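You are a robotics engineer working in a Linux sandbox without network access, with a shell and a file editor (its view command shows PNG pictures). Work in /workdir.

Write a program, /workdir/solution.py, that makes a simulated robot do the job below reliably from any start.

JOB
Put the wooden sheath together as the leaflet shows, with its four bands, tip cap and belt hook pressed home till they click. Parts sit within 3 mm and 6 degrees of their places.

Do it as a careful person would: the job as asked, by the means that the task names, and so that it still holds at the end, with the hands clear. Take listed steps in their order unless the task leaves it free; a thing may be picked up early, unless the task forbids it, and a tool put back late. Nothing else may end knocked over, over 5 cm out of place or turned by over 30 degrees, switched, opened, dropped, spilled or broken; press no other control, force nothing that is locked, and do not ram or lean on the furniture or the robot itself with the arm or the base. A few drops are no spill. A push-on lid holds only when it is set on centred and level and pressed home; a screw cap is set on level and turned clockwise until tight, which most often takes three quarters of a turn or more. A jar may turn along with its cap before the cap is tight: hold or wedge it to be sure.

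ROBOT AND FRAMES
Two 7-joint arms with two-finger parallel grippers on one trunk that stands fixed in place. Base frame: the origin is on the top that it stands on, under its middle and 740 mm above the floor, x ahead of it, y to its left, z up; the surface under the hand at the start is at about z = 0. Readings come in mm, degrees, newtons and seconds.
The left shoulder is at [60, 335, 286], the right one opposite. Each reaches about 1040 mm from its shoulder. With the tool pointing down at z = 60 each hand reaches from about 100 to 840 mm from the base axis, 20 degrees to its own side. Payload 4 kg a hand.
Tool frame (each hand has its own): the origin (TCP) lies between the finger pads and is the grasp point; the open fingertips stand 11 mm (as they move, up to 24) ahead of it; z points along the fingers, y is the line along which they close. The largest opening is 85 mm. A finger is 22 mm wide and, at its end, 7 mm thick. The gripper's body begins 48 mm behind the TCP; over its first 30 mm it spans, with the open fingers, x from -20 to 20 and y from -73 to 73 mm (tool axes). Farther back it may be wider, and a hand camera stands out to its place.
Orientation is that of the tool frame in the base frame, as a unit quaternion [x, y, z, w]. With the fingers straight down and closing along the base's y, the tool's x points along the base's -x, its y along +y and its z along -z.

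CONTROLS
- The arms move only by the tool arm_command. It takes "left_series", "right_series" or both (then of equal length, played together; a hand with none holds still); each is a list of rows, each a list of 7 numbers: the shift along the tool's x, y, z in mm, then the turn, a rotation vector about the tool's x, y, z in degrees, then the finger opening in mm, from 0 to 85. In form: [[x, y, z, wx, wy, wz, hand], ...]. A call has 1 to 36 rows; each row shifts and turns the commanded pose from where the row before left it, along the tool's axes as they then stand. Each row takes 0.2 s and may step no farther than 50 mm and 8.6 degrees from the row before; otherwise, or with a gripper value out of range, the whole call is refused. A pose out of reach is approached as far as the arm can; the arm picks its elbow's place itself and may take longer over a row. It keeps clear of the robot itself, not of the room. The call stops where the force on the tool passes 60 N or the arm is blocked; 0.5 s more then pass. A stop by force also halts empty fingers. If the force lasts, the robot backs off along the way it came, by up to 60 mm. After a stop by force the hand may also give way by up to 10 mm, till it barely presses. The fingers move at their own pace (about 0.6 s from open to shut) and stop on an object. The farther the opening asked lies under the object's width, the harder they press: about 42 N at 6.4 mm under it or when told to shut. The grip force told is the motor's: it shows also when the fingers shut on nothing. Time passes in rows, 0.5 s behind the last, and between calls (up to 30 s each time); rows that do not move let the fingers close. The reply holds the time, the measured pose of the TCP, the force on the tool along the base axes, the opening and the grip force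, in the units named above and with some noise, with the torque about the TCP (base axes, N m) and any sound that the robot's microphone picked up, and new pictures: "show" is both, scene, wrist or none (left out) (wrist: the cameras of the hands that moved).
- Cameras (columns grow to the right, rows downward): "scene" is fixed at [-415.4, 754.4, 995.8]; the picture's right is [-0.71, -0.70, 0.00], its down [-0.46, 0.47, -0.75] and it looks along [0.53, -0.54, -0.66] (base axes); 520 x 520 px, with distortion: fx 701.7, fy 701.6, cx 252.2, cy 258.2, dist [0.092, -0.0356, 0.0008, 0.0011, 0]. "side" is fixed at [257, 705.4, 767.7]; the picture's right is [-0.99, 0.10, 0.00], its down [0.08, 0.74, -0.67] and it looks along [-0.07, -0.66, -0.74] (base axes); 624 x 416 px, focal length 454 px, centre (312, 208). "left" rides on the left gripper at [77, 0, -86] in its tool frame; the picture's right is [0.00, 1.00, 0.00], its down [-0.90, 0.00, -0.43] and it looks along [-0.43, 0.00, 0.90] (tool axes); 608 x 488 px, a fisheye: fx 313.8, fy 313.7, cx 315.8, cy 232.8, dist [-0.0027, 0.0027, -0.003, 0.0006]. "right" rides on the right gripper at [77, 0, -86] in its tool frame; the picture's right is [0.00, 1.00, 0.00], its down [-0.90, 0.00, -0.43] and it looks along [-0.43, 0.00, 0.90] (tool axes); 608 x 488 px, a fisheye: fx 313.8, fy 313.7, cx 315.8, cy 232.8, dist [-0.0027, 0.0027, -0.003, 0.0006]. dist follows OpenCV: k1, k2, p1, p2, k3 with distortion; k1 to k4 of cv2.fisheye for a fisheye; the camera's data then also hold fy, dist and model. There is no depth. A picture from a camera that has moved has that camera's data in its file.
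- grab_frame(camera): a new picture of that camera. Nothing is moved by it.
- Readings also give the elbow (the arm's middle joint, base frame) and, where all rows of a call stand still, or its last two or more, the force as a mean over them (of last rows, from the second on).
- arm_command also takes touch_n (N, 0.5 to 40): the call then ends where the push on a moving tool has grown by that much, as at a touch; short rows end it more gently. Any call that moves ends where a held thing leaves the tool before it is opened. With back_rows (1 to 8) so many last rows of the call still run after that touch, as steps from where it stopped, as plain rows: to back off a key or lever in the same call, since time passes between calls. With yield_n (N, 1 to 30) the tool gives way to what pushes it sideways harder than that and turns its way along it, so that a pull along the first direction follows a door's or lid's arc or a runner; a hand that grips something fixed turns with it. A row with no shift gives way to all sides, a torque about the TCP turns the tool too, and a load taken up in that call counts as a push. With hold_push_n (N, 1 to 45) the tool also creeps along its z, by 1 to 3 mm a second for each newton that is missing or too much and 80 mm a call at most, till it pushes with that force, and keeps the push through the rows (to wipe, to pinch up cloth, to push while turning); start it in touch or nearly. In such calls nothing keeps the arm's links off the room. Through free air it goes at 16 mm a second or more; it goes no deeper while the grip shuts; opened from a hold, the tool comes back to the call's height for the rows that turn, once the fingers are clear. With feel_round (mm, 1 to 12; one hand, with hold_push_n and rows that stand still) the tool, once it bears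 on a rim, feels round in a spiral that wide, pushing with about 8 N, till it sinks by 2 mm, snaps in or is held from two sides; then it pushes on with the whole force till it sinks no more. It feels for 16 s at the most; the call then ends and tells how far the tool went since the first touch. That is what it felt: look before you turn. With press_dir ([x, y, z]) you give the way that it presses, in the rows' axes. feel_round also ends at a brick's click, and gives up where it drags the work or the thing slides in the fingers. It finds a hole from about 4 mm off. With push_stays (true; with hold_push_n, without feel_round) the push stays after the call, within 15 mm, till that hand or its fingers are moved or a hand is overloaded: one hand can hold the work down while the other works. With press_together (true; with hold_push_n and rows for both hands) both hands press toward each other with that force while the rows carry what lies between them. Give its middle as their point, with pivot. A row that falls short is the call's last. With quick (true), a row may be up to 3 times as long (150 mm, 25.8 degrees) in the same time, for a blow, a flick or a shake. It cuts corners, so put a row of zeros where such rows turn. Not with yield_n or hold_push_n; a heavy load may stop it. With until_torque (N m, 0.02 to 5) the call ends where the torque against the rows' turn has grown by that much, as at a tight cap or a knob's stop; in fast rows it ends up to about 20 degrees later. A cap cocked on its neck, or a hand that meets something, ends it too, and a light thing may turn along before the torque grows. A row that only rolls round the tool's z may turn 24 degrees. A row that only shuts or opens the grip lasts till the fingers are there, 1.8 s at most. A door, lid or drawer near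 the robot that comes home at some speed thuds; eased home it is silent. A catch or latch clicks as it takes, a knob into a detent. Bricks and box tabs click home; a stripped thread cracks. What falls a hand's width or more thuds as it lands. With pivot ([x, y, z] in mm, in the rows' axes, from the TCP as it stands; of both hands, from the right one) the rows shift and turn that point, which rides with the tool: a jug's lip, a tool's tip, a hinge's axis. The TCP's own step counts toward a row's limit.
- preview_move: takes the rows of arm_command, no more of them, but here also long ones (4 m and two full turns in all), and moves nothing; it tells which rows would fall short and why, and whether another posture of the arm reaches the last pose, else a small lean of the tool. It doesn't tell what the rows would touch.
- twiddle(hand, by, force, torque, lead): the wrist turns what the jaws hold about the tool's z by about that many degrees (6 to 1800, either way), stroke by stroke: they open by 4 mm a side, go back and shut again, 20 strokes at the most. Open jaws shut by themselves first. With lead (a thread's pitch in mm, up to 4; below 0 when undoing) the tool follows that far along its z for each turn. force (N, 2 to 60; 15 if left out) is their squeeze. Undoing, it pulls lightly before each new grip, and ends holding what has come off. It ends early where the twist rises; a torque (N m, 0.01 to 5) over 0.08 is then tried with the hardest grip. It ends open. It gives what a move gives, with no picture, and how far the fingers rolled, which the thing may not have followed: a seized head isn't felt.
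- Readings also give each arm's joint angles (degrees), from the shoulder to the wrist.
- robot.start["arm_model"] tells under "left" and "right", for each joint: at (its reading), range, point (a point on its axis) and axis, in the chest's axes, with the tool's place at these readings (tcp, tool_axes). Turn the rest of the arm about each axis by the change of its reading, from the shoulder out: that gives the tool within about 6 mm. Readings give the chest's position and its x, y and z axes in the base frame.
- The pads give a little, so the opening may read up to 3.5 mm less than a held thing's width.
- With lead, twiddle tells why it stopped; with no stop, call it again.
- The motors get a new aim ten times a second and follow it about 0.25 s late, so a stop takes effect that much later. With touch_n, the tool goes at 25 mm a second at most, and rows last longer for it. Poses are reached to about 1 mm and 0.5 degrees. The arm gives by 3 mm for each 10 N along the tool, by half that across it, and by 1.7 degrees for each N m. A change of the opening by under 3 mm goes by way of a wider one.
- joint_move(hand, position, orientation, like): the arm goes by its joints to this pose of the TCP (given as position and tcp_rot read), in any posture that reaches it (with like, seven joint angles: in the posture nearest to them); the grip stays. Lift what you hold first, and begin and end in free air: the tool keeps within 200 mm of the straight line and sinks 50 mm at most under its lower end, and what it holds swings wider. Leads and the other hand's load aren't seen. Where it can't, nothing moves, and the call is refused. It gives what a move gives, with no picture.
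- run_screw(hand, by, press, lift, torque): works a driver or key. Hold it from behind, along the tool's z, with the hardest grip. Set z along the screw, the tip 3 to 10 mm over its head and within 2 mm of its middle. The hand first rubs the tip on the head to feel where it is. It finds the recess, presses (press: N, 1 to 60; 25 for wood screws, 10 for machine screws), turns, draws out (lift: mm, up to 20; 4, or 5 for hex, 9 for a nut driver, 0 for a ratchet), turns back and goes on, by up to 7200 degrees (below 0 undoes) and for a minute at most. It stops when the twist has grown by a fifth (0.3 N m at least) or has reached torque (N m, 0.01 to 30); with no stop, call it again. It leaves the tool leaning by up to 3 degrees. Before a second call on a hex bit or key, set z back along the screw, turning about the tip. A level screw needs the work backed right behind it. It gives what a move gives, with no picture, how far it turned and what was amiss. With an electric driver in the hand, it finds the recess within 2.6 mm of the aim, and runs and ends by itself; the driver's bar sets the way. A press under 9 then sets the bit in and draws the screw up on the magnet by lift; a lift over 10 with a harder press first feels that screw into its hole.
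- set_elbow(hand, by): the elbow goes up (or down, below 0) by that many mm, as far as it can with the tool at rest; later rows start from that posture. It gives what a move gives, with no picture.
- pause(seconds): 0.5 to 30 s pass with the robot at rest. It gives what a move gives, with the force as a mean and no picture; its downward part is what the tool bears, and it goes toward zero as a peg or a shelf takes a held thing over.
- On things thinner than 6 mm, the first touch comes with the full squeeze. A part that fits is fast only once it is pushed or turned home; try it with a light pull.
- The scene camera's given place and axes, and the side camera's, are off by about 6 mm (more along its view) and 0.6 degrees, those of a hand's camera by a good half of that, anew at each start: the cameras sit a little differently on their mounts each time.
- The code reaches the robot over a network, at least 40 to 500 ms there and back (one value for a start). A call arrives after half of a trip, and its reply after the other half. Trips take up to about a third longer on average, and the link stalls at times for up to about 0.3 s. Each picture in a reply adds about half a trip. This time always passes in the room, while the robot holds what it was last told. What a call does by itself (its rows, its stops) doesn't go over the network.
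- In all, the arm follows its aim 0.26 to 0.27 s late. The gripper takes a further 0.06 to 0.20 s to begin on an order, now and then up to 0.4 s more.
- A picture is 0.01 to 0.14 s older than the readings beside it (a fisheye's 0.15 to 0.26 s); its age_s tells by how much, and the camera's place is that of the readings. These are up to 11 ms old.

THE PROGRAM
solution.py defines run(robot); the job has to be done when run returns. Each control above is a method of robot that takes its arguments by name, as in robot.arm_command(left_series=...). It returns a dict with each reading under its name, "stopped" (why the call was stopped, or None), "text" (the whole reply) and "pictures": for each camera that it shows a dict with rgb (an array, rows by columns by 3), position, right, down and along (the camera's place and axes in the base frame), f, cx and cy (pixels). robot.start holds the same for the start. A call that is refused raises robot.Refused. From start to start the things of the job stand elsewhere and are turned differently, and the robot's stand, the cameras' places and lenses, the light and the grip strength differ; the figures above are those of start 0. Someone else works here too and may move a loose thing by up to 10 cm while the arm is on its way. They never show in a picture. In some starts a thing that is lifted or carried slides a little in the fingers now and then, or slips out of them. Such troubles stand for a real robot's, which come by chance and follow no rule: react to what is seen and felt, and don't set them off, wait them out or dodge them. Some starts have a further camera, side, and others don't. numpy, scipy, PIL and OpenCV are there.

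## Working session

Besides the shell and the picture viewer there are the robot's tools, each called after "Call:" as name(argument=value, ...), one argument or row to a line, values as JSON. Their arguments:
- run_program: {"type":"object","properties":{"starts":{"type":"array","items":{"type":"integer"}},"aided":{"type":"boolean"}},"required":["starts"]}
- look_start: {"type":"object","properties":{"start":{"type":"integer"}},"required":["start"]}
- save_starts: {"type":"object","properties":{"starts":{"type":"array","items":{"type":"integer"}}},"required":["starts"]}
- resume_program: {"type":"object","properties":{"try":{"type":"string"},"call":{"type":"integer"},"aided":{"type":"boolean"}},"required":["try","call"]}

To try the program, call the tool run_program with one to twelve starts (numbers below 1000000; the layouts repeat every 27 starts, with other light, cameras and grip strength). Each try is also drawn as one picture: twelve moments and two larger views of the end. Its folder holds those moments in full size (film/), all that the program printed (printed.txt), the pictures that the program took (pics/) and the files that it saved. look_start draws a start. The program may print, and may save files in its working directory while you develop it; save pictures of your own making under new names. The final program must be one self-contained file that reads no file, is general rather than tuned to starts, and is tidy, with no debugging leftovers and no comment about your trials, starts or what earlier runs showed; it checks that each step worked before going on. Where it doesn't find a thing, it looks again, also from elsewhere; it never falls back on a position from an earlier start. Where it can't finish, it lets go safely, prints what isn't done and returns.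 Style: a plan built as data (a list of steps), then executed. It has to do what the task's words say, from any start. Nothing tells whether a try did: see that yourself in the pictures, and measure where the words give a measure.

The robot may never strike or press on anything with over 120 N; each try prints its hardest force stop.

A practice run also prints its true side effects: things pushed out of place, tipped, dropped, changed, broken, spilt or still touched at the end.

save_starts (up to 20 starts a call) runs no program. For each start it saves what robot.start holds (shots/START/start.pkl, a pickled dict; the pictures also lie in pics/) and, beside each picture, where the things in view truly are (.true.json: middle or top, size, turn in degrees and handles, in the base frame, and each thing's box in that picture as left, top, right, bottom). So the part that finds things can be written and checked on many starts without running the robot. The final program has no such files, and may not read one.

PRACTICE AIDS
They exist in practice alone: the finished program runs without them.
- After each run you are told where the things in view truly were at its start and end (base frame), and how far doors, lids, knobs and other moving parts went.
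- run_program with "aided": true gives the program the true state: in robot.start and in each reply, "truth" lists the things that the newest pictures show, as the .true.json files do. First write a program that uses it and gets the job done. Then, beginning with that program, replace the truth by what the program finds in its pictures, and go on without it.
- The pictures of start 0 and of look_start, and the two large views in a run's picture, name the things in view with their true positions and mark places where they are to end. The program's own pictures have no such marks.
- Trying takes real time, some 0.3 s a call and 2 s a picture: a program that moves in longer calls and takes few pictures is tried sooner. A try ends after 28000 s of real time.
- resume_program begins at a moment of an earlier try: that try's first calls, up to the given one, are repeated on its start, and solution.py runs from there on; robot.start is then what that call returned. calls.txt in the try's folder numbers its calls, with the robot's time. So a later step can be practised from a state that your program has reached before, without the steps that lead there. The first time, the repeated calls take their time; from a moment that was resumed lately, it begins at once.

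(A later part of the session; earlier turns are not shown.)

```bash
cd /workdir && cat src/30_views.py src/40_finding.py
```

```text
# ---------------------------------------------------------------- pictures

def values_at(image, pixels):
    return cv2.remap(image, pixels.astype(np.float32), None, cv2.INTER_LINEAR, borderMode=cv2.BORDER_REPLICATE)


def ramp(value, zero, one):
    return np.clip((value - zero) / (one - zero), 0, 1)


def grown(image, by):
    return cv2.dilate(image, np.ones((2 * by + 1,) * 2, np.uint8))


def closed(image, by):
    """An image with its dark gaps filled."""
    return cv2.morphologyEx(image, cv2.MORPH_CLOSE, np.ones((2 * by + 1,) * 2, np.uint8))


def glint(red, yellow, light):
    """The white highlights on brass."""
    return ramp(red, -0.04, -0.16) * ramp(light, 0.05, 0.25) * grown(ramp(yellow, 0.25, 0.4), 12)


# From a picture's tones: how surely a pixel has a colour, and an image that falls by about 1 where that colour ends.
SHARES = {
    "paper": lambda red, yellow, light: closed(ramp(red, -0.05, -0.11) * ramp(light, -0.1, 0.15) * ramp(yellow, 0.03, 0), 12),
    "wood": lambda red, yellow, light: ramp(yellow + 0.3 * light, 0.08, 0.17) * ramp(yellow, 0.42, 0.3),
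    "brass": lambda red, yellow, light: np.minimum(ramp(yellow, 0.2, 0.38) + glint(red, yellow, light), 1),
    "dark": lambda red, yellow, light: ramp(red - 0.1 * light, 0.11, 0.23) * ramp(yellow, 0.36, 0.26) * ramp(light, 0.1, -0.1),
    "pit": lambda red, yellow, light: ramp(closed(light, 8) - light, 0.15, 0.5),
}
SHADES = {
    "paper": lambda red, yellow, light: light - 3 * red,
    "wood": lambda red, yellow, light: 0.8 * np.exp(light) + 2 * np.minimum(yellow, 0.15),
    "brass": lambda red, yellow, light: np.minimum(np.maximum(1.8 * yellow, 0) + 0.9 * glint(red, yellow, light), 1),
    "dark": lambda red, yellow, light: 1.5 * np.minimum(red, 0.3) - np.exp(light),
}


class View:
    """A picture and the camera that took it."""

    def __init__(self, picture, hand=None):
        self.rgb, self.hand, self.images = picture["rgb"], hand, {}
        self.focal = np.array([picture["f"], picture.get("fy", picture["f"])])
        self.centre = np.array([picture["cx"], picture["cy"]])
        self.fisheye = picture.get("model") == "fisheye"
        self.bends = np.array(picture.get("dist", [0.0]))[:4 if self.fisheye else 2]
        u, _, vt = np.linalg.svd(np.stack([picture["right"], picture["down"], picture["along"]], 1))
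        self.told = shift(*picture["position"])
        self.told[:3, :3] = u @ vt
        if hand:
            self.tool, self.opening = hand.tool, hand.width

    @property
    def pose(self):
        return self.tool @ self.hand.mount if self.hand else self.told

    @property
    def eye(self):
        return self.pose[:3, 3]

    def stretch(self, t):
        return 1 + t * t * np.polyval(self.bends[::-1], t * t)

    def pixels(self, points):
        pose = self.pose
        local = (points - pose[:3, 3]) @ pose[:3, :3]
        off = np.maximum(norm(local[..., :2]), 1e-9)
        t = np.arctan2(off, local[..., 2])
        t = np.minimum(t, 1.6) if self.fisheye else np.tan(np.minimum(t, 0.9))
        return local[..., :2] * (t * self.stretch(t) / off)[..., None] * self.focal + self.centre

    def rays(self, pixels):
        flat = (pixels - self.centre) / self.focal
        t = size = np.maximum(norm(flat), 1e-9)
        for _ in range(4):
            t = size / self.stretch(t)
        t = t if self.fisheye else np.arctan(t)
        return np.concatenate([flat * (np.sin(t) / size)[..., None], np.cos(t)[..., None]], -1) @ self.pose[:3, :3].T

    def on_plane(self, pixels, z):
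        rays = self.rays(pixels)
        return self.eye + rays * ((z - self.eye[2]) / np.minimum(rays[..., 2], -1e-3))[..., None]

    def shows(self, points):
        """Whether points are in the picture and not behind the hand's own fingers."""
        pixels = self.pixels(points)
        seen = ((pixels > 3) & (pixels < np.array(self.rgb.shape[1::-1]) - 4)).all(-1)
        if self.hand:
            seen &= norm((pixels - self.centre) / self.focal) < 0.97
            to_tool = inverse(self.tool)
            boxes = np.array(finger_boxes(self.opening) + body_boxes(self.opening)[:1])
            eye, ends = placed(to_tool, self.eye), placed(to_tool, points[seen])
            cuts = (boxes - eye) / (ends - eye + 1e-9)[:, None, None]
            enter, leave = cuts.min(2).max(-1), cuts.max(2).min(-1)
            seen[seen] = ~((enter < leave) & (enter > 0) & (enter < 0.995)).any(1)
        return seen

    def sample(self, image, points):
        """The values of an image of this view at a table of points."""
        return values_at(image, self.pixels(points))

    def tones(self):
        """How much redder, yellower and brighter than the table each pixel is, as logarithms."""
        red, green, blue = np.log(cv2.GaussianBlur(self.rgb.astype(np.float32), (0, 0), 0.7) + 8).transpose(2, 0, 1)
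        tones = np.dstack([red - green, green - blue, green])
        spots = table_grid(self.eye if self.hand else (300, 0), 400, 16)
        found = self.sample(tones, spots)[self.shows(spots)]
        warm = found[(found[:, 0] > np.percentile(found[:, 0], 80) - 0.08) & (found[:, 2] > 3.8)]
        return (tones - np.median(warm, 0)).transpose(2, 0, 1)

    def share(self, colour):
        if ("share", colour) not in self.images:
            self.images["share", colour] = SHARES[colour](*self.tones).astype(np.float32)
        return self.images["share", colour]

    def shade(self, colour):
        if ("shade", colour) not in self.images:
            self.images["shade", colour] = SHADES[colour](*self.tones).astype(np.float32)
        return self.images["shade", colour]

    def cover(self, things):
        """A mask of the pixels that some things take up."""
        mask = np.zeros(self.rgb.shape[:2], np.uint8)
        for thing in things:
            for rim in thing.shape.rims:
                cv2.fillConvexPoly(mask, cv2.convexHull((8 * self.pixels(placed(thing.pose, rim))).round().astype(np.int32)), 1, shift=3)
        return mask

    def trust(self, points):
        """More for what is near and below the camera."""
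        return (300 / norm(points - self.eye)) ** 2 * np.maximum(unit(self.eye - points)[..., 2], 0.3)


def table_grid(middle, half, cell, z=0.0):
    steps = np.arange(-half, half + cell / 2, cell)
    return np.stack(np.meshgrid(middle[0] + steps, middle[1] + steps, [z], indexing="ij"), -1)[:, :, 0]


def match_grain(views, middle, reach):
    """Pairs of pixels that show the same spot of the table's grain, each with a weight for either direction."""
    cell, half = 0.75, 22
    grid, maps, pairs = table_grid(middle, 190, cell), [], []
    for view in views:
        grain = view.sample(cv2.GaussianBlur(np.log(view.rgb.sum(2, dtype=np.float32) + 10), (0, 0), 0.7), grid)
        coarse = grid[::4, ::4]
        usable = view.shows(coarse) & (norm(coarse - view.eye) ** 2 / view.eye[2] < 450)
        usable = cv2.erode(usable.astype(np.uint8), np.ones((13, 13), np.uint8))
        maps.append((grain - cv2.GaussianBlur(grain, (0, 0), 5), usable))
    spots = range(half + reach, len(grid) - half - reach, 28)
    for (i, j), x, y in itertools.product(itertools.combinations(range(len(views)), 2), spots, spots):
        patch = maps[i][0][x - half:x + half + 1, y - half:y + half + 1]
        if not (maps[i][1][x // 4, y // 4] and maps[j][1][x // 4, y // 4]) or patch.std() > 0.05:
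            continue
        wide = half + reach
        fit = cv2.matchTemplate(maps[j][0][x - wide:x + wide + 1, y - wide:y + wide + 1], patch, cv2.TM_CCOEFF_NORMED)
        a, b = np.unravel_index(fit.argmax(), fit.shape)
        if fit[a, b] < 0.55 or min(a, b) == 0 or max(a, b) == 2 * reach:
            continue
        q = fit[a - 1:a + 2, b - 1:b + 2]
        cross = (q[2, 2] + q[0, 0] - q[0, 2] - q[2, 0]) / 4
        peak = -np.array([[q[2, 1] + q[0, 1] - 2 * q[1, 1], cross], [cross, q[1, 2] + q[1, 0] - 2 * q[1, 1]]])
        sharpness, axes = np.linalg.eigh(peak)
        if sharpness[0] > 0.002:
            off = np.array([a, b]) - reach + np.linalg.solve(peak, [q[2, 1] - q[0, 1], q[1, 2] - q[1, 0]]) / 2
            pairs.append((i, j, grid[x, y], grid[x, y] + np.r_[off * cell, 0], (axes * np.sqrt(10 * sharpness)).T))
    return pairs


def calibrate(hand, views, middle):
    """Find how a hand's camera sits from views of one spot of the table; gives the number of good matches."""
    good = 0
    for reach in (15, 6):
        pairs = match_grain(views, middle, reach)
        if len(pairs) < 20:
            break
        first, second, *spots, weights = map(np.array, zip(*pairs))
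        which, spots, mount = np.r_[first, second], np.vstack(spots), hand.mount
        pixels = [view.pixels(spots[which == k]) for k, view in enumerate(views)]

        def misfit(trial):
            hand.mount = mount @ from_six(trial)
            for k, view in enumerate(views):
                spots[which == k] = view.on_plane(pixels[k], 0.0)
            apart = np.einsum("nij,nj->ni", weights, spots[:len(pairs), :2] - spots[len(pairs):, :2])
            return np.r_[apart.ravel(), trial * (0.03, 0.03, 0.03, 0.2, 0.2, 0.2)]

        errors = misfit(least_squares(misfit, np.zeros(6), loss="cauchy", f_scale=0.2, x_scale=[1, 1, 1, 0.3, 0.3, 0.3]).x)
        good = int((norm(errors[:-6].reshape(-1, 2)) < 0.3).sum())
    return good
# ---------------------------------------------------------------- finding shapes in pictures

TABLE_MIDDLE = (450, 0)
FLAT = (30, 30, 0.01, 0.001, 0.001, 15)     # how far a thing that lies on something may be from a guess


def find_edges(view, colour, points, out, reach):
    """Near each point, the pixel where the colour ends; with the way across the edge and the edge's strength."""
    pixels = view.pixels(points)
    along = unit(view.pixels(points + 0.1 * np.cross(out, unit(points - view.eye))) - pixels)
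    across = along[:, ::-1] * (1, -1)
    across *= np.sign(dot(across, view.pixels(points + 0.1 * out) - pixels))[:, None]
    steps = np.arange(-reach - 1, reach + 1.1, 0.5)
    lines = pixels[:, None] + across[:, None] * steps[:, None]
    profiles = sum(values_at(view.shade(colour), lines + k * along[:, None]) for k in (-1, 0, 1)) / 3
    drops, steps = profiles[:, :-4] - profiles[:, 4:], steps[2:-2]
    peak = np.clip((drops * np.exp(-0.5 * (steps / reach) ** 2)).argmax(1), 1, len(steps) - 2)
    before, top, after = (drops[np.arange(len(peak)), peak + k] for k in (-1, 0, 1))
    at = steps[peak] + np.clip(0.25 * (before - after) / np.minimum(before - 2 * top + after, -1e-6), -0.5, 0.5)
    return pixels + across * at[:, None], across, np.maximum(top, 0)


def visible_outline(view, shape, pose, others=()):
    """The part of a shape's outline that a view shows free of the others, in the shape's frame."""
    points, out = shape.face.outline(placed(inverse(pose), view.eye))
    seen = view.shows(placed(pose, points))
    for other in others:
        into = inverse(other.pose)
        far = np.inf if other.shape.colour == shape.colour else 1.0
        seen &= ~other.shape.crossed(placed(into, view.eye), placed(into @ pose, points + 0.5 * out), far)
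    return points[seen], out[seen]


def fit(shape, pose, views, freedom=FLAT, reaches=(8, 5, 3, 2), others=(), axes=np.eye(4)):
    """Lay a shape's outline on the edges in some views. Gives the pose and the share of the outline that is on an edge.

    The freedom tells how far the pose may change along and about the given axes.
    """
    frame = shift(*placed(pose, shape.middle))
    frame[:3, :3] = axes[:3, :3]
    local, six, stiffness = inverse(frame) @ pose, np.zeros(6), 1 / np.square(freedom)
    stiffness[5] += 1e6 * (shape is PEG and abs(pose[2, 2]) > 0.99)       # a standing peg has no heading
    for reach in reaches:
        pose, found = frame @ from_six(six) @ local, []
        for view in views:
            points, out = visible_outline(view, shape, pose, others)
            if len(points):
                found.append((view, points, *find_edges(view, shape.colour, placed(pose, points), out @ pose[:3, :3].T, reach)))
        if not found:
            return pose, 0.0

        def misfit(trial):
            moved = frame @ from_six(trial) @ local
            return np.concatenate([dot(view.pixels(placed(moved, points)) - edge, across) for view, points, edge, across, _ in found])

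        strength = ramp(np.concatenate([entry[-1] for entry in found]), 0.03, 0.25)
        for _ in range(3):
            errors = misfit(six)
            slopes = np.array([(misfit(six + step) - errors) * 1e3 for step in np.eye(6) * 1e-3])
            weighted = slopes * strength / (1 + (errors / (0.2 * reach)) ** 2)
            six = six - np.linalg.solve(weighted @ slopes.T + np.diag(stiffness), weighted @ errors + stiffness * six)
    return frame @ from_six(six) @ local, float(np.mean(strength * ramp(np.abs(misfit(six)), 1.5, 0.5)))


def search(views, colour, inside, outside, yaws, cell, others=(), count=1, unseen=0.5):
    """Poses on the table at which the inside points have a colour that the outside points lack.

    Gives so many for each yaw, with their scores, the best first. What no view shows has the share unseen of the colour.
    """
    points = np.vstack([inside, outside])
    signs = np.r_[np.full(len(inside), 1 / len(inside)), np.full(len(outside), -1 / len(outside))]
    maps, found, covers = {}, [], [grown(view.cover(others), 2) for view in views]
    for z in np.unique(points[:, 2]):
        grid, votes, weights = table_grid(TABLE_MIDDLE, 660, cell, z), 0, 0.1
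        for view, cover in zip(views, covers):
            pixels = view.pixels(grid)
            weight = cv2.resize(view.shows(grid[1::3, 1::3]) * view.trust(grid[1::3, 1::3]), grid.shape[:2]) * (1 - values_at(cover, pixels))
            votes, weights = votes + weight * (values_at(view.share(colour), pixels) - unseen), weights + weight
        maps[z] = (votes / weights).astype(np.float32)
    radius = int(norm(points[:, :2]).max() / cell) + 1
    for yaw in yaws:
        cells, score = (placed(turn(z=yaw), points)[:, :2] / cell).round().astype(int) + radius, 0
        for z, votes in maps.items():
            kernel = np.zeros((2 * radius + 1,) * 2, np.float32)
            np.add.at(kernel, tuple(cells[points[:, 2] == z].T), signs[points[:, 2] == z])
            score = score + cv2.filter2D(votes, -1, kernel, borderType=cv2.BORDER_CONSTANT)
        for _ in range(count):
            _, best, _, spot = cv2.minMaxLoc(score)
            found.append((best, shift(*grid[spot[::-1]][:2]) @ turn(z=yaw)))
            cv2.circle(score, spot, radius, -1, -1)
    return sorted(found, key=lambda entry: -entry[0])


def find_spots(views, colour, z, radius, others):
    """Places where a patch of a colour, of about this radius and at this height, may be; the clearest first."""
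    inside = prism(np.vstack([circle(0.75 * radius, 12), circle(0.35 * radius, 6)]), z, z)
    found = search(views, colour, inside, prism(circle(2 * radius + 4, 16), z, z), [0], min(radius / 2, 4), others, 30, 0.0)
    return [placed(pose, (0, 0, z)) for score, pose in found if score > 0.12 and pose[0, 3] > -45 and abs(pose[1, 3]) < 615]


def find_leaflet(views):
    """The pose of the leaflet, which faces the middle of the table; None if it is not made out."""
    def face(xs, rises):
        return np.array([(x, 141 * rise - 96, max(265 * rise, 0)) for x in xs for rise in rises])

    across, rises = np.linspace(-200, 200, 21), (0.03, 0.2, 0.4, 0.6, 0.8, 0.97)
    outside = np.vstack([face((-250, -228, 228, 250), rises), face(across[::2], (-0.1, 1.08))])
    found = search(views, "paper", face(across, rises), outside, np.arange(-180, 180, 6), 10)
    facing = [pose for _, pose in found if placed(inverse(pose), (300, 0, 0))[1] < 0]
    fits = [fit(LEAFLET, pose, views, reaches=(20, 12, 8, 5)) for pose in facing[:4]]
    pose, support = max(fits, key=lambda entry: entry[1], default=(None, 0))
    return pose if support > 0.15 else None


def find_half(views, others, z):
    """The pose of the likeliest half of the sheath, about z high, apart from the others; or None."""
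    xs = np.arange(5.0, 335, 10)
    widths = np.interp(xs, (0, 335), (29.5, 15))
    inside = np.array([(x, side * w, z) for x, w in zip(xs, widths - 5) for side in (-1, 0, 1)])
    outside = np.array([(x, side * w, z) for x, w in zip(xs[2:], widths[2:] + 7) for side in (-1, 1)]
                       + [(x, y, z) for x in (-16, -9, 343, 350) for y in (-12, -4, 4, 12)])
    score, pose = search(views, "wood", inside, outside, np.arange(-180, 180, 4), 4, others)[0]
    return pose if score > 0.4 else None


def pits_seen(view, shape, pose):
    """How dark a view is where a shape has its holes."""
    middles = placed(pose, [rim.mean(0) for rim in shape.face.pits])
    return float(view.sample(view.share("pit"), middles[None]).mean())


def find_plate(views, others):
    """The pose of the plate, which has the table's colour and is known by its holes; None if it is not made out."""
    holes = np.array([rim.mean(0) for rim in PLATE.pits] + [(42, -7, 16), (42, 7, 16)]).round(1)
    around = (holes[:5, None] + np.c_[circle(15, 6), np.zeros(6)]).reshape(-1, 3)
    score, pose = search(views, "pit", holes, around, np.arange(-180, 180, 3), 2.5, others)[0]
    return fit(PLATE, pose, views, reaches=(4, 3, 2), others=others)[0] if score > 0.25 else None


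def stencil(view, shape, pose):
    """Weights that are positive on a shape's image and negative on a seam round it, and their corner in the picture."""
    body = view.cover([Thing(shape, pose)])
    wider = grown(body, 4)
    x, y, width, height = cv2.boundingRect(wider)
    body, seam = (mask[y:y + height, x:x + width].astype(np.float32) for mask in (body, wider - body))
    return body / max(body.sum(), 1) - seam / max(seam.sum(), 1), x, y


def likeness(view, shape, pose, reach=0):
    """How well a shape at a pose matches the colours in a view; within reach pixels, the pose is moved to the best match."""
    weights, x, y = stencil(view, shape, pose)
    if not weights.size:
        return 0.0, pose
    share = np.pad(view.share(shape.colour), reach)[y:y + weights.shape[0] + 2 * reach, x:x + weights.shape[1] + 2 * reach]
    _, score, _, spot = cv2.minMaxLoc(cv2.matchTemplate(share, weights, cv2.TM_CCORR))
    middle = placed(pose, shape.middle)
    return score, shift(*view.on_plane(view.pixels(middle) + spot - reach, middle[2]) - middle) @ pose


def recognise(views, shape, near, floor, others, radius=15.0):
    """How a shape best lies near a point, going by the first view and checked in the rest: a score and the pose."""
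    view, guesses = views[0], []
    reach = int(radius * view.focal[0] / norm(near - view.eye))
    for rest in shape.rests:
        spot = view.on_plane(view.pixels(near), floor + placed(rest, shape.middle)[2])
        poses = [shift(*spot[:2], floor) @ turn(z=yaw) @ rest for yaw in range(0, 360 if len(shape.looks) < 4 else 180, 15)]
        guesses += sorted((likeness(view, shape, pose, reach) for pose in poses), key=lambda entry: -entry[0])[:2]
    best, results = max(score for score, _ in guesses), []
    for score, pose in guesses:
        if score > best - 0.2:
            pose, support = fit(shape, pose, [view], reaches=(5, 3, 2), others=others)
            seeing = [v for v in views if v.shows(placed(pose, shape.middle[None]))[0]] or [view]
            match = np.average([likeness(v, shape, pose, 1)[0] for v in seeing], weights=[v.trust(near) ** 0.5 for v in seeing])
            results.append(((match + support) / 2, pose))
    return max(results, key=lambda entry: entry[0])
```

```bash
cd /workdir && cat src/50_arms.py src/55_holds.py
```

```text
# ---------------------------------------------------------------- the arms and the room they have

UPPER_ARM, FOREARM, LINK_RADIUS = 421.0, 314.0, 55.0
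SPAN = 256.0, 726.0         # how near to the shoulder and how far from it the wrist can be
TWIST_LIMIT = 152.0         # of the two rolling wrist joints together
WIDE_OPEN = 85.0


def tips_ahead(opening):
    """How far the fingertips stand ahead of the TCP."""
    return np.sqrt(3600 - (opening / 2 - 5) ** 2) - 35.9


def grip_pose(point, yaw, lean, width, across=0.0):
    """The tool pose that brings the fingertips' edge, at across mm along the tool's x, to a point."""
    return shift(*point) @ pointing(yaw, lean) @ shift(-across, 0, -tips_ahead(width))


def finger_boxes(opening):
    tip, half = tips_ahead(opening), opening / 2
    one = [((-11, half, tip - 38), (11, half + 7, tip)),
           ((-11, half, tip - 44), (11, half + 13, tip - 6)),
           ((-15, half - 2, tip - 55), (15, half + 31, tip - 40))]
    return one + [((a[0], -b[1], a[2]), (b[0], -a[1], b[2])) for a, b in one]


def body_boxes(opening):
    half = 62 + 11 * opening / WIDE_OPEN
    return [((-20, -half, -95), (20, half, -48)), ((-56, -20, -122), (-30, 20, -84)),
            ((37, -14, -130), (98, 14, -84)), ((30, -47, -170), (81, 47, -142)),
            ((-37, -37, -240), (37, 37, -100)), ((-48, -48, -355), (48, 48, -240))]


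@functools.lru_cache(None)
def hand_skin(opening, closing_to):
    """Points on the fingers, all the way as they close, and points on the rest of the hand."""
    sweep = np.linspace(opening, closing_to, int(np.ceil(abs(opening - closing_to) / 24)) + 1)
    fingers = np.vstack([box_skin(*box, 7.5) for width in sweep for box in finger_boxes(width)])
    fingers = fingers[np.argsort(-fingers[:, 2])]
    fingers = fingers[np.unique((fingers / 3).round(), axis=0, return_index=True)[1]]
    body = np.vstack([box_skin(*box, 20 if box[0][2] > -150 else 40) for box in body_boxes(opening)])
    return fingers, body


def shoulder_of(side):
    return np.array([60.0, 335.0 * side, 286.0])


def elbow_of(side, tools, swivel):
    """Where the elbow is when it is swung outward by swivel degrees from its highest place."""
    line = wrist_of(tools) - shoulder_of(side)
    span, way = norm(line)[..., None], unit(line)
    level = unit(np.cross(UP, way))
    out = np.cross(way, level) * np.cos(np.radians(swivel)) + side * level * np.sin(np.radians(swivel))
    along = (UPPER_ARM ** 2 - FOREARM ** 2 + span ** 2) / (2 * span)
    return shoulder_of(side) + way * along + out * np.sqrt(np.maximum(UPPER_ARM ** 2 - along ** 2, 0))


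def posture(side, tools):
    """The wrist's distance from the shoulder, its bend and its twist."""
    wrist, ahead = wrist_of(tools), tools[..., :3, 2]
    forearm = unit(wrist - elbow_of(side, tools, 0))
    level = unit(np.cross(UP, wrist - shoulder_of(side)))
    carried = level - (dot(level, ahead) / (1 + dot(forearm, ahead)))[..., None] * (forearm + ahead)
    twist = np.arctan2(dot(carried, tools[..., :3, 0]), -dot(carried, tools[..., :3, 1]))
    bend = np.arccos(np.clip(dot(forearm, ahead), -1, 1))
    return norm(wrist - shoulder_of(side)), np.degrees(bend), np.degrees(twist)


def upper_arm_rise(side, tools):
    """The upper arm's angle above the level; near 90 the shoulder's joints line up and the elbow swings about."""
    line, upper = wrist_of(tools) - shoulder_of(side), elbow_of(side, tools, 0) - shoulder_of(side)
    return np.degrees(np.arctan2(upper[..., 2], dot(upper[..., :2], unit(line[..., :2]))))


def strain(side, tools):
    """Near 0 where the arm is at ease, growing toward its limits."""
    span, bend, twist = posture(side, tools)
    return (np.maximum(0, SPAN[0] + 40 - span) / 40 + np.maximum(0, span - SPAN[1] + 40) / 40
            + np.maximum(0, 20 - bend) / 20 + (twist / TWIST_LIMIT) ** 4)


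def own_stand():
    """The post in the robot's middle and the two arms' columns."""
    post = [prism(circle(50), 0, 50), corners((-110, -30, 0), (70, 30, 110)), prism(circle(22) - (3, 0), 0, 220), prism(circle(30) - (45, 0), 0, 900)]
    return post + [prism(circle(52) + (60, 335 * side), 0, 360) for side in (1, -1)]


class Room:
    """The heights of all that stands on the table, and the wall behind it."""

    CORNER, SIZE, MARGINS = np.array([-250.0, -750.0]), 1500, (1.5, 8.0)

    def __init__(self, solids, wall):
        self.wall_normal, self.wall_distance = wall
        self.heights = np.zeros((2, self.SIZE, self.SIZE), np.float32)
        for solid in sorted(solids + own_stand(), key=lambda s: s[:, 2].max()):
            for heights, margin in zip(self.heights, self.MARGINS):
                grown = (solid[:, None, :2] + circle(margin, 8)).reshape(-1, 2) - self.CORNER
                outline = cv2.convexHull((grown[:, ::-1] * 8).round().astype(np.int32))
                cv2.fillConvexPoly(heights, outline, float(solid[:, 2].max()), shift=3)

    def gap(self, points, wide=True):
        """How far each set of points stays above everything."""
        cells = np.clip(points[..., :2] - self.CORNER + 0.5, 0, self.SIZE - 1).astype(np.int32)
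        return (points[..., 2] - self.heights[int(wide)][cells[..., 0], cells[..., 1]]).min(-1)

    def wall_gap(self, points):
        return self.wall_distance - points @ self.wall_normal

    def in_reach(self, side, tools):
        span, bend, twist = posture(side, tools)
        return ((span > SPAN[0]) & (span < SPAN[1]) & (bend < 108) & (np.abs(twist) < TWIST_LIMIT)
                & (upper_arm_rise(side, tools) < 78) & (self.wall_gap(elbow_of(side, tools, 22)) > LINK_RADIUS))

    def hand_gaps(self, tools, opening, closing_to):
        """The fingers' height above things with the narrow and the wide margin, and the body's."""
        fingers, body = (placed(tools, skin) for skin in hand_skin(round(opening), round(closing_to)))
        free = np.minimum(self.wall_gap(body).min(-1), self.wall_gap(fingers).min(-1)) > 15
        return self.gap(fingers, wide=False), self.gap(fingers), np.where(free, self.gap(body), -1.0)


def link_line(a, b, count=8):
    return a[..., None, :] + (b - a)[..., None, :] * np.linspace(0, 1, count)[:, None]


class Arm:
    """Another arm as an obstacle."""

    def __init__(self, side, tool, opening, elbow=None):
        elbow = elbow_of(side, tool, 15) if elbow is None else elbow
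        self.hand = cKDTree(placed(tool, np.vstack(hand_skin(round(opening), round(opening)))))
        self.links = cKDTree(np.vstack([link_line(shoulder_of(side), elbow, 16), link_line(elbow, wrist_of(tool), 12)]))

    def gap(self, side, tools, opening):
        """How near an arm with these tool poses comes to this one."""
        def nearest(tree, points):
            return np.minimum(tree.query(points, distance_upper_bound=200)[0].min(-1), 200)

        fingers, body = hand_skin(round(opening), round(opening))
        skin = placed(tools, np.vstack([fingers[::6], body[::2]]))
        elbows = elbow_of(side, tools, 15)
        links = np.concatenate([link_line(shoulder_of(side), elbows), link_line(elbows, wrist_of(tools))], -2)
        return np.min([nearest(self.hand, skin), nearest(self.links, skin) - LINK_RADIUS,
                       nearest(self.hand, links) - LINK_RADIUS, nearest(self.links, links) - 2 * LINK_RADIUS], 0)


def sketch_ways(side, start, goal):
    """Ways from one tool pose to another, as stances: up, across and down. The lowest and straightest come first."""
    first, last = to_stance(start), to_stance(goal)
    short = wrap(last[3] - first[3])
    chance = np.random.default_rng(0)
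    detours = [None, (400, 60 * side, 0.5), (420, 260 * side, 0.5), (540, 0, 0.5), (330, -100 * side, 0.5)]
    detours += [(chance.uniform(200, 600), side * chance.uniform(-200, 450), chance.uniform()) for _ in range(25)]
    for detour in detours:
        for level, swing in itertools.product((0, 75, 110, 160, 230, 310, 380), (short, short - 360 * np.sign(short))):
            end = np.r_[last[:3], first[3] + swing, last[4:]]
            across = [np.r_[s[:2], max(s[2], level), s[3:]] for s in (first, end)]
            if detour:
                part_way = across[0] + (across[1] - across[0]) * detour[2]
                across.insert(1, np.r_[detour[:2], part_way[2:4], 0, 0])
            if level == 0 or level > min(first[2], last[2]):
                yield [first, *across, end]


def free_ways(room, other, side, start, goal, opening, load=None, headroom=18.0):
    """Those of the ways on which the arm stays in its range and clear of everything."""
    at_start, at_goal = other.gap(side, np.array([start, goal]), opening)
    arm_gap = min(at_start - 4, max(at_goal - 4, 4), 25)
    for way in sketch_ways(side, start, goal):
        whole = np.vstack([[start], blend(way, 25, 8)])
        span, bend, twist = posture(side, whole)
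        elbow_gap, rise = room.wall_gap(elbow_of(side, whole, 22)), upper_arm_rise(side, whole)
        limits = [(np.abs(twist), TWIST_LIMIT + 8), (-span, 4 - SPAN[0]), (span, SPAN[1] + 4), (bend, 112),
                  (-elbow_gap, -LINK_RADIUS), (rise, 83)]
        if np.abs(np.diff(twist)).max() > 90 or any(value.max() > max(limit, value[0] + 3) for value, limit in limits):
            continue
        high = blend([way[1], *way[1:-1]], 14, 5)
        _, fingers, body = room.hand_gaps(high, opening, opening)
        if fingers.min() < headroom or body.min() < headroom / 2:
            continue
        if load is not None and room.gap(placed(high, load)).min() < headroom / 2:
            continue
        if other.gap(side, whole, opening).min() > arm_gap:
            yield way


# ---------------------------------------------------------------- driving the robot

class Hand:
    """One hand: its readings, its moves and its pictures."""

    def __init__(self, rig, name, side):
        self.rig, self.name, self.side = rig, name, side
        self.opening = WIDE_OPEN
        self.mount = inverse(self.tool) @ View(rig.reply["pictures"][name]).pose      # the camera in the tool's frame
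        self.load = None                        # the thing in the fingers
        self.grasp, self.gripped = None, 0.0    # how they took it, and how wide it was then

    def reading(self, what):
        return np.array(self.rig.reply[f"{self.name}_{what}"], float)

    @property
    def tool(self):
        pose = shift(*self.reading("position"))
        pose[:3, :3] = Rotation.from_quat(self.reading("tcp_rot")).as_matrix()
        return pose

    pose = tool

    @property
    def width(self):
        return float(self.reading("gripper_width"))

    @property
    def other(self):
        return next(hand for hand in self.rig.hands if hand is not self)

    def has_load(self):
        return self.load is not None and self.width > self.gripped - 2.5

    def as_obstacle(self):
        return Arm(self.side, self.tool, self.width, self.reading("elbow"))

    def rows(self, tools):
        steps = inverse(np.vstack([[self.tool], tools[:-1]])) @ tools
        return [[*map(float, to_six(step)), float(self.opening)] for step in steps]

    def line_to(self, goal, step=25.0):
        first, last = to_stance(self.tool), to_stance(goal)
        last[3] = first[3] + wrap(last[3] - first[3])
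        return blend([first, last], step, 6)

    def move(self, goal, step=25.0, **how):
        """Go straight to a tool pose; tells whether the move was stopped."""
        return self.rig.play({self: self.line_to(goal, step)}, **how)

    def rise(self, by, step=25.0, **how):
        return self.move(shift(z=by) @ self.tool, step, **how)

    def settle(self, goal, within=0.4, step=25.0):
        """Go to a tool pose and take out what is left of the error; the arm's joints stick a little, so it may take some goes."""
        aim = goal
        for attempt in range(8):
            if self.move(aim, step, still=1):
                raise Trouble(f"the {self.name} hand was stopped")
            error = to_six(inverse(self.tool) @ goal)
            if norm(error[:3] * (1, 1, 0.6)) < within + 0.07 * attempt and norm(error[3:]) < 0.6:
                return
            aim = self.tool @ from_six(0.7 * error)
        if norm(error[:3]) > 2.5:
            raise Trouble(f"the {self.name} hand fell short of its aim")

    def ease(self):
        """Give way to what pushes on the hand, till hardly any force is left."""
        self.move(self.tool, still=2)
        for _ in range(4):
            force = self.reading("mean force")
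            if norm(force) < 1.6:
                return
            self.move(shift(*0.6 * force) @ self.tool, 1.0, still=3)

    def grip(self, opening):
        self.opening = opening
        self.rig.play({self: self.tool[None]}, still=3)

    def can_follow(self, way):
        tools = blend(way, 60, 20)
        tools = tools[np.unique(np.linspace(0, len(tools) - 1, 36).round().astype(int))]
        return "fall short" not in self.rig.robot.preview_move(**{f"{self.name}_series": self.rows(tools)})["text"]

    def follow(self, way, room):
        """Drive along a way, in legs between which the elbow is kept up and off the wall; tells if it arrived."""
        tools = blend(way, 28 if self.load else 45, 8)
        leg = 6 if room.wall_gap(shoulder_of(self.side)) < 250 else 14
        for i in range(0, len(tools), leg):
            if self.rig.play({self: tools[i:i + leg]}, still=int(i + leg >= len(tools))):
                raise Trouble(f"the {self.name} arm was stopped on its way")
            self.tuck_elbow(room)
            if norm(self.tool[:3, 3] - tools[i:i + leg][-1, :3, 3]) > 8:
                return False
        return True

    def tuck_elbow(self, room):
        elbow = self.reading("elbow")
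        below = elbow_of(self.side, self.tool, 0)[2] - elbow[2]
        if below > (10 if room.wall_gap(elbow) < LINK_RADIUS + 70 else 40):
            self.rig.take(self.rig.robot.set_elbow(hand=self.name, by=float(below)))

    def picture(self):
        return View(self.rig.robot.grab_frame(camera=self.name)["pictures"][self.name], self)


class Rig:
    """The robot: both hands, its newest readings and what it has heard."""

    def __init__(self, robot):
        self.robot, self.reply = robot, robot.start
        self.clicks = self.pops = 0         # how often a part was heard to snap home, and to come loose
        self.hands = Hand(self, "left", 1), Hand(self, "right", -1)

    def take(self, reply):
        self.reply = reply
        heard = " ".join(re.findall(r"heard:(.*)", reply["text"]))
        self.clicks, self.pops = self.clicks + heard.count("snap"), self.pops + heard.count("pop")
        return reply["stopped"]

    def play(self, ways, still=0, **how):
        """Move hands through tool poses, together; tells why they were stopped, if they were."""
        series = {f"{hand.name}_series": hand.rows(tools) + [[0.0] * 6 + [float(hand.opening)]] * still
                  for hand, tools in ways.items()}
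        for i in range(0, max(map(len, series.values())), 36):
            stopped = self.take(self.robot.arm_command(**{k: rows[i:i + 36] for k, rows in series.items()}, **how))
            if stopped:
                return stopped
        return None
# ---------------------------------------------------------------- ways to hold each part

@dataclass(eq=False)
class Hold:
    """Where the tool is in a part's frame, how wide the part is there, and how much less good this is than the best."""
    pose: np.ndarray
    width: float
    cost: float = 0.0
    rough: bool = False         # good for moving the part, but not for fitting it


def low_corner(x, z, yaw, lean, width):
    """The tool pose whose fingertips have their lower corner at this x and z."""
    return grip_pose((x, 0, z), yaw, lean, width, 11 * np.sign(lean))


def centred(x, z, yaw, lean, width):
    """The tool pose whose fingertips have their middle at this x, and their lower corner at this z."""
    return grip_pose((x, 0, z + 11 * abs(np.sin(np.radians(lean)))), yaw, lean, width)


def upright_holds(places, bottom, width, leans=(0, -15, 15, -30, 30)):
    """Holds across y from above, for some places along x; width tells how wide the part is at each."""
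    return [Hold(centred(x + np.cos(np.radians(yaw)) * lean / 10, bottom, yaw, lean, width(x)), width(x), abs(lean) / 30 + abs(x - places[0]) / 60)
            for x in places for yaw in (0, 180) for lean in leans]


def tumbling_holds(frame, half_x, half_z, width):
    """Holds across a box's y, slanted so that it can be taken lying on one side and put down on the next."""
    holds = []
    for quarter, yaw in itertools.product(range(4), (0, 180)):
        long, high = (half_z, half_x) if quarter % 2 else (half_x, half_z)
        inward = (long - 1.5 - 22 * np.cos(np.radians(32))) * np.cos(np.radians(yaw))
        holds.append(Hold(frame @ turn(y=90 * quarter) @ low_corner(inward, 1.5 - high, yaw, 32, width), width, 1.5))
    return holds


def endwise_holds(frame, length, x, z):
    """Holds by a part's two ends, for where there is no room beside it."""
    return [Hold(frame @ turn(z=quarter) @ centred(x, z, yaw, lean, length), length, 3.0, True)
            for quarter in (90, -90) for yaw, lean in ((180, 30), (180, 45), (0, -30), (0, -45))]


def brass_holds(shape, length, width, height):
    """The first hold is the one for threading: the hand leans toward the sheath's tip, with its camera underneath."""
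    middle = shape.middle[0]
    frame = shift(middle)
    holds = ([Hold(frame @ centred(min(3, 15 - middle), 2.2 - height / 2, 180, WORK_LEAN, width), width)]
             + upright_holds([middle], 3 - height / 2, lambda x: width, ALL_LEANS)
             + tumbling_holds(frame, length / 2, height / 2, width)[:4]
             + tumbling_holds(frame @ turn(x=90), length / 2, width / 2, height)[:4]
             + endwise_holds(frame, length, *((-2, 1.8 - height / 2) if shape is CAP else (width / 2 - 8, height / 2 - 16))))
    every_way = [replace(hold, pose=look @ hold.pose) for look in shape.looks for hold in holds]
    return [every_way[i] for i in sorted(np.unique([hold.pose.round(2) + 0.0 for hold in every_way], axis=0, return_index=True)[1])]


def peg_holds():
    """For a standing peg, also hard by a wall; for one that lies and is to be stood up; and for one that lies and is only to be moved."""
    lying = turn(y=-90)
    by_the_edge = [grip_pose((0, 0, 1.5), 0, 0, 6, across) for across in (8.5, -8.5)]
    return ([Hold(grip_pose((0, 0, 1.5), 0, 0, 6, 6.5), 6)]
            + [Hold(low_corner(-np.sign(lean) * inward, z, 0, lean, 6), 6, abs(lean) / 25 + 0.5 * (lean < 0) + (size > 30) + z - 0.6)
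               for size, inward, z in ((15, 4.0, 0.6), (30, 2.5, 0.6), (45, 0.0, 0.6), (45, 0.0, 3.0)) for lean in (size, -size)]
            + [Hold(pose, 6, 1.0) for pose in by_the_edge]
            + [Hold(shift(z=4) @ turn(x=roll) @ shift(z=-1.5) @ pose, 6.5, 6.0, True) for pose in by_the_edge for roll in (35, -35)]
            + [Hold(lying @ low_corner(4.6, -2.4, 0, -60, 6), 6, 1.0), Hold(lying @ centred(5, -2.3, 0, 0, 6), 6, 0.5)]
            + [Hold(lying @ low_corner(-lean / 20, -2.4, 0, lean, 6), 6, 2.0) for lean in (-30, 30)])


def wood_width(x):
    return 2 * half_width(x)


WORK_LEAN = 25.0
ALL_LEANS = 0, -15, 15, -30, 30, -45, 45, -60
HOLDS = {
    PEG: peg_holds(),
    BACK: upright_holds([150, 118], 1.5, wood_width),
    FRONT: upright_holds([150, 118, 180], 3.0, wood_width),
    SHEATH: upright_holds([115, 166], 1.5, wood_width),
    CAP: brass_holds(CAP, 35, 36, 25),
    HOOK: (upright_holds([0], 2.0, lambda x: 18, ALL_LEANS) + tumbling_holds(shift(*HOOK.middle) @ turn(z=90), 8.8, 13, 49.6)
           + endwise_holds(shift(*HOOK.middle), 49.6, -2, -10)
           + [Hold(centred(x, 6.0, yaw, -60, 18), 18, 4.0, True) for x, yaw in ((13, 0), (-8, 180))]),
    **{band: brass_holds(band, 15, *size) for band, size in zip(BANDS, [(58, 32), (53, 30), (48, 28), (43, 26.5)])},
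}
```

```bash
cd /workdir && cat src/60_bench.py src/65_survey.py
```

```text
# ---------------------------------------------------------------- the bench: what is where, and getting there

CAMERA_AT = np.array([77.0, 0.0, -86.0])                # in the tool's frame
GAZE = np.array([-np.sin(0.27), 0.0, np.cos(0.27)])     # the middle of what the fingers leave free
YAWS = np.arange(-180, 180, 15.0)
HOVER = 45.0                                            # how far over a grasp the hand waits and looks


class Bench:
    """The robot at its table, and what it knows of the things there."""

    def __init__(self, robot):
        self.rig = Rig(robot)
        self.hands = self.rig.hands
        self.active = self.hands[0]
        self.body, self.front, self.hook = Thing(BACK), Thing(FRONT), Thing(HOOK)
        self.pegs = [Thing(PEG) for _ in HOLES]
        self.brass = [Thing(shape) for shape in (*BANDS, CAP)]
        self.leaflet, self.plate = Thing(LEAFLET), Thing(PLATE)
        self.things = [self.body, self.front, self.hook, *self.pegs, *self.brass, self.plate]
        self.wall, self.parks, self.parked_arms = None, {}, {}
        self.setbacks = []          # hands and tool poses that led to trouble, each with what it costs to try again
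        self.blocked = None         # a thing that the fingers could not get at
        self.surveyed = self.stand_chosen = self.inspected = False

    def known(self, without=None):
        """The things whose place is known, less one thing or hand and all that moves with it."""
        gone = [without or self] + [thing for thing in self.things if thing.lost]
        return [thing for thing in self.things if not any(map(thing.moves_with, gone))]

    def room(self, without=None, graze=0.0):
        """What the hands have to keep clear of; the plate is fixed, so they may be let graze it by some mm."""
        solids = [solid - graze * UP * (thing is self.plate) for thing in self.known(without) for solid in thing.solids()]
        return Room(solids + [placed(self.leaflet.pose, solid) for solid in LEAFLET_SOLIDS], self.wall)

    def note_leaflet(self, pose):
        """The leaflet stands before the wall, which runs along the table; the hands wait clear of both."""
        self.leaflet.pose = pose
        normal = turn(z=90 * round(heading(pose) / 90))[:3, 1]
        self.wall = normal, max((placed(pose, LEAFLET_SOLIDS[0]) @ normal).max(), 410.0)
        room = self.room()
        for hand in self.hands:
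            wrists = [(490, 420, 0), (450, 540, 0), (470, 150, -60), (460, 110, -60), (440, 60, -60)]
            tools = np.array([shift(x, y * hand.side, 655) @ pointing(180, lean) @ shift(z=WRIST_TO_TCP) for x, y, lean in wrists])
            free = room.in_reach(hand.side, tools) & (room.hand_gaps(tools, WIDE_OPEN, WIDE_OPEN)[2] > 0)
            self.parks[hand] = tools[free.argmax()]
            self.parked_arms[hand] = Arm(hand.side, self.parks[hand], WIDE_OPEN)

    def travel(self, hand, goal):
        """Bring a hand to a tool pose through free air; tells whether there was a way."""
        room, opening = self.room(hand), hand.width if hand.load else max(hand.width, hand.opening)
        load = [placed(inverse(hand.tool) @ thing.pose, thing.shape.skin) for thing in self.known() if thing.moves_with(hand)]
        ways = free_ways(room, hand.other.as_obstacle(), hand.side, hand.tool, goal, opening, np.vstack(load) if load else None)
        for way in itertools.islice(ways, 0, 18, 3):
            if hand.can_follow(way):
                return hand.follow(way, room)
        return False

    def park(self, hand):
        if norm(hand.tool[:3, 3] - self.parks[hand][:3, 3]) < 20 or self.travel(hand, self.parks[hand]):
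            return
        if not (self.travel(hand.other, self.parks[hand.other]) and self.travel(hand, self.parks[hand])):
            raise Trouble(f"the {hand.name} hand found no way to its waiting place")

    def go(self, hand, goal):
        """Travel with the other hand out of the way, unless it is at work too."""
        if not hand.other.load:
            self.park(hand.other)
        self.active = hand
        return self.travel(hand, goal)

    def hover(self, hand, tool):
        """Bring a hand over a tool pose; where there is no way, that pose is avoided from then on."""
        if not self.go(hand, shift(z=HOVER) @ tool):
            self.setbacks.append((hand, tool, 30))
            raise NoWay(f"the {hand.name} hand found no free way")

    def other_arm(self, hand):
        return hand.other.as_obstacle() if hand.other.load else self.parked_arms[hand.other]

    def look(self, target, distance, lean=-15.0, yaw=None, hands=None, headroom=40.0):
        """Take a picture of a point from about this distance, lean and yaw; None if no hand gets there."""
        room, options = self.room(), []
        stances = np.array(list(itertools.product(YAWS, (-45, -30, -15, 0, 15, 30))), float)
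        tools = np.array([shift(*target) @ pointing(*stance) for stance in stances]) @ shift(*-(CAMERA_AT + distance * GAZE))
        sight = link_line(placed(tools, CAMERA_AT[None])[:, 0], target + (0, 0, 45), 20)
        for hand in hands or [hand for hand in self.hands if not hand.load]:
            cost = np.abs(stances[:, 1] - lean) / 15 + strain(hand.side, tools) + 1.2 * (hand is not self.active)
            if yaw is None:
                cost += np.abs(wrap(stances[:, 0] - to_stance(hand.tool)[3])) / 150
            else:
                cost += np.abs(wrap(2 * (stances[:, 0] - yaw[0])) / 2 if yaw[1] else wrap(stances[:, 0] - yaw[0])) / 20
            good = np.flatnonzero(room.in_reach(hand.side, tools) & (room.gap(sight) > 0))
            options += [(cost[i], hand.side, i) for i in good]
        failures = 0
        for _, side, i in sorted(options):
            hand = self.hands[side < 0]
            _, fingers, body = room.hand_gaps(tools[i], WIDE_OPEN, WIDE_OPEN)
            if min(fingers, body) < 20 or tools[i, 2, 3] < headroom + 20 or self.other_arm(hand).gap(side, tools[i], WIDE_OPEN) < 35:
                continue
            if self.go(hand, tools[i]):
                return hand.picture()
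            failures += 1
            if failures > 4:
                break
        return None
# ---------------------------------------------------------------- looking the table over

SURE = 0.53         # the least score at which a thing counts as recognised


def find_room(bench):
    """Find the leaflet, and with it the wall, before any wide move; if need be the hands rise and look round."""
    hands = {hand.name: hand for hand in bench.hands}
    views = [View(picture, hands.get(name)) for name, picture in bench.rig.robot.start["pictures"].items()]
    rolls = {hand: min(-50, 50, key=lambda roll: abs(posture(hand.side, hand.tool @ turn(z=roll))[2])) for hand in bench.hands}
    for _ in range(5):
        pose = find_leaflet(views)
        if pose is not None:
            return bench.note_leaflet(pose)
        for hand in bench.hands:
            hand.rise(max(330 - hand.tool[2, 3], 0))
            hand.move(hand.tool @ turn(z=rolls[hand]), still=1)
            views.append(hand.picture())
    raise Trouble("the leaflet is not in sight")


def sweep(bench, spots, distance=380.0):
    views = [bench.look(np.array([x, y, 0.0]), distance) for x, y in spots]
    return [view for view in views if view]


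def table_spots(bench):
    """Points to look at so that the whole table is seen, in a zigzag along the wall."""
    normal = bench.wall[0]
    if abs(normal[0]) > 0.5:
        return np.array([(x, y) for k, y in enumerate((400, 130, -130, -400)) for x in (380, 130)[::(-1) ** k]])
    return np.array([(x, normal[1] * y) for k, x in enumerate((130, 380, 630, 880)) for y in (60, -190)[::(-1) ** k]])


def calibrate_camera(bench, hand):
    normal = bench.wall[0]
    middle = np.array([330.0, -30 * hand.side, 0]) if abs(normal[0]) > 0.5 else np.array([420.0, -100 * normal[1], 0])
    for spot in (middle, middle + (-70, 120 * hand.side, 0)):
        toward = np.degrees(np.arctan2(*(shoulder_of(hand.side) - spot)[1::-1]))
        stances = [(-110, -15, 230, (0, 70)), (-60, 15, 190, (-60, 0)), (0, -15, 190, (0, -90)),
                   (0, -15, 190, (0, 90)), (60, 15, 230, (60, 0)), (110, -15, 190, (0, -70))]
        views = [bench.look(spot + placed(turn(z=toward), (*aside, 0)), distance, lean, (toward + yaw, False), [hand])
                 for yaw, lean, distance, aside in stances]
        if calibrate(hand, [view for view in views if view], spot) >= 35:
            return


def missing(things):
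    return [thing for thing in things if thing.lost]


def find_halves(bench, views):
    halves, wrong = [thing for thing in (bench.body, bench.front) if thing in bench.things], []
    for _ in range(3):
        guess = find_half(views, [bench.leaflet, *bench.known(), *wrong], 13 if bench.body.shape is BACK else 22) if missing(halves) else None
        view = guess is not None and bench.look(placed(guess, BACK.middle), 240, yaw=(heading(guess) + 90, True))
        if not view:
            return
        rated = []
        for half in halves:
            riders = [Thing(thing.shape, guess @ thing.seat) for thing in bench.things if thing.carrier is half]
            pose, support = fit(half.shape, shift(z=rest_height(bench, half)) @ guess, [view], reaches=(12, 8, 5, 3, 2), others=riders)
            rated.append((support + 0.3 * pits_seen(view, half.shape, pose), support, half, pose))
        _, support, half, pose = max(rated, key=lambda entry: entry[0])
        if support > 0.6:
            half.pose = pose
        else:
            wrong.append(Thing(BACK, guess))


def rest_height(bench, thing):
    """How far the bands on a thing keep it off the table."""
    return 1.8 * any(band.carrier is thing for band in bench.brass)


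def from_the_side(bench, view, score, pose):
    """Which way the hook points shows only from its side."""
    middle = placed(pose, HOOK.middle)
    side = bench.look(middle, 175, 30, (heading(pose) + 90, True))
    return recognise([side, view], HOOK, middle, 0.0, bench.known()) if side else (score, pose)


def visit(bench, views, spots, shapes, floor, count):
    """Look closely at spots till so many showed one of the shapes; for each of those, every shape's score and pose."""
    found, spots = [], [spot for spot in spots if bench.wall[1] - spot @ bench.wall[0] > 20][:count + 6]
    while spots and len(found) < count:
        nearest = np.argmin([norm(spot - bench.active.tool[:3, 3]) for spot in spots[:count - len(found)]])
        spot = spots.pop(nearest)
        if any(norm(placed(results[0][1], shapes[0].middle) - spot) < 0.5 * np.ptp(shapes[0].points) for results in found):
            continue
        view = bench.look(spot, 175) or bench.look(spot, 260)
        if view:
            results = [recognise([view, *views], shape, spot, floor, bench.known()) for shape in shapes]
            if shapes == [HOOK] and results[0][0] > SURE - 0.15:
                results = [from_the_side(bench, view, *results[0])]
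            if shapes == [PEG] and not has_footing(bench, results[0][1][None, :3, 3], floor)[0]:
                continue
            if max(score for score, _ in results) > SURE + 0.08 * bool(floor):
                found.append(results)
    return found


def has_footing(bench, points, floor):
    """Whether small things at these points would stand on the back, clear of its holes, or else on the free table."""
    if not floor:
        return bench.room().gap(points[:, None] * (1, 1, 0) + circle(1.5, 4) @ np.eye(2, 3), wide=False) > -1
    x, y, _ = placed(inverse(bench.body.pose), points).T
    on_back = (x > -10) & (x < 338) & (y > -half_width(x) - 3) & (y < np.maximum(half_width(x), 42 - 0.5 * x) + 3)
    return on_back & (norm(np.c_[x, y][:, None] - HOLES).min(1) > 4.5)


def way_round(bench, thing, pose):
    """Of the poses that look the same, the one most like the thing's last; at first, the parts point the way the halves do."""
    models = [thing] if thing.seat is not None else [other for other in (bench.leaflet, bench.body, bench.front) if not other.lost]
    return max((pose @ look for look in thing.shape.looks), key=lambda trial: sum((trial * model.pose)[:3, :3].sum() for model in models))


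def find_kind(bench, views, things, z, radius, floor=0.0):
    """Find those of some like-coloured things that are missing."""
    things = missing(things)
    if not things:
        return
    shapes, colour = list(dict.fromkeys(thing.shape for thing in things)), things[0].shape.colour
    masks = [thing for thing in bench.known() if thing.shape.colour == colour or (shapes == [PEG] and not (floor and thing is bench.body))]
    masks += [Thing(PEG, bench.body.pose @ shift(*hole, 4)) for hole in HOLES if floor]
    spots = find_spots(views, colour, floor + z, radius, [bench.leaflet, *masks])
    if floor and spots:
        spots = list(np.array(spots)[has_footing(bench, np.array(spots), floor)])
    found = visit(bench, views, spots, shapes, floor, len(things))
    if not found:
        return
    results = [[result[shapes.index(thing.shape)] for result in found] for thing in things]
    scores = [[score + 0.3 * (thing.seat is not None and norm(thing.middle - placed(pose, thing.shape.middle)) < 5) for score, pose in row]
              for thing, row in zip(things, results)]
    for i, j in zip(*linear_sum_assignment(scores, maximize=True)):
        if results[i][j][0] > SURE - 0.08:
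            things[i].pose = way_round(bench, things[i], results[i][j][1])


def take_stock(bench, views):
    """Find whichever of the missing things these views show."""
    find_halves(bench, views)
    if bench.plate.lost and (pose := find_plate(views, [bench.leaflet, *bench.known()])) is not None:
        bench.plate.pose = pose
    find_kind(bench, views, bench.brass, 14, 15)
    find_kind(bench, views, [bench.hook], 15, 10)
    pegs = [peg for peg in bench.pegs if peg in bench.things]
    if bench.body.shape is BACK and not bench.body.lost:
        find_kind(bench, views, pegs, 8, 3.5, BACK_HEIGHT)
    find_kind(bench, views, pegs, 7, 3.5)


def survey(bench):
    """The first look at everything."""
    if bench.wall is None:
        find_room(bench)
    views = sweep(bench, table_spots(bench))
    for hand in sorted(bench.hands, key=lambda hand: hand is not bench.active):
        calibrate_camera(bench, hand)
    pose, support = fit(LEAFLET, bench.leaflet.pose, views, reaches=(8, 5, 3))
    if support > 0.3:
        bench.note_leaflet(pose)
    take_stock(bench, views)
    bench.surveyed = True


def locate(bench, *things):
    """Make sure of knowing where things are: look where a missing one last was, then all over from two sets of places."""
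    for thing in things:
        rounds = [table_spots(bench), table_spots(bench) + (70, -90)]
        if thing.lost and thing.seat is not None:
            rounds.insert(0, thing.middle[:2] + [(45, 45), (-45, -45)])
        for spots in rounds:
            if thing.lost:
                take_stock(bench, sweep(bench, spots, 330.0 if len(spots) < 3 else 380.0))
        if thing.lost:
            raise Trouble(f"the {thing.shape.name} is nowhere to be seen")


def look_at_body(bench, lean=-15.0):
    """A picture of the whole back or sheath from its side."""
    body = bench.body
    locate(bench, body)
    view = bench.look(body.middle, 220, lean, (heading(body.pose) + 90, True))
    if not view:
        raise Trouble(f"no hand got a view of the {body.shape.name}")
    confirm(bench, body, view)
    return view


def confirm(bench, thing, view):
    """Refine where a thing lies from a close view, which has to be the clearer the more it differs; else the thing counts as lost."""
    others = [other for other in bench.known() if other is not thing]
    pose, support = fit(thing.shape, thing.pose, [view], others=others)
    moved = norm(placed(pose, thing.shape.middle) - thing.middle)
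    if support < np.interp(moved, (2, 7), (0.35, 0.6)):
        thing.lose()
        raise Trouble(f"the {thing.shape.name} is not where it was")
    thing.pose = pose
```

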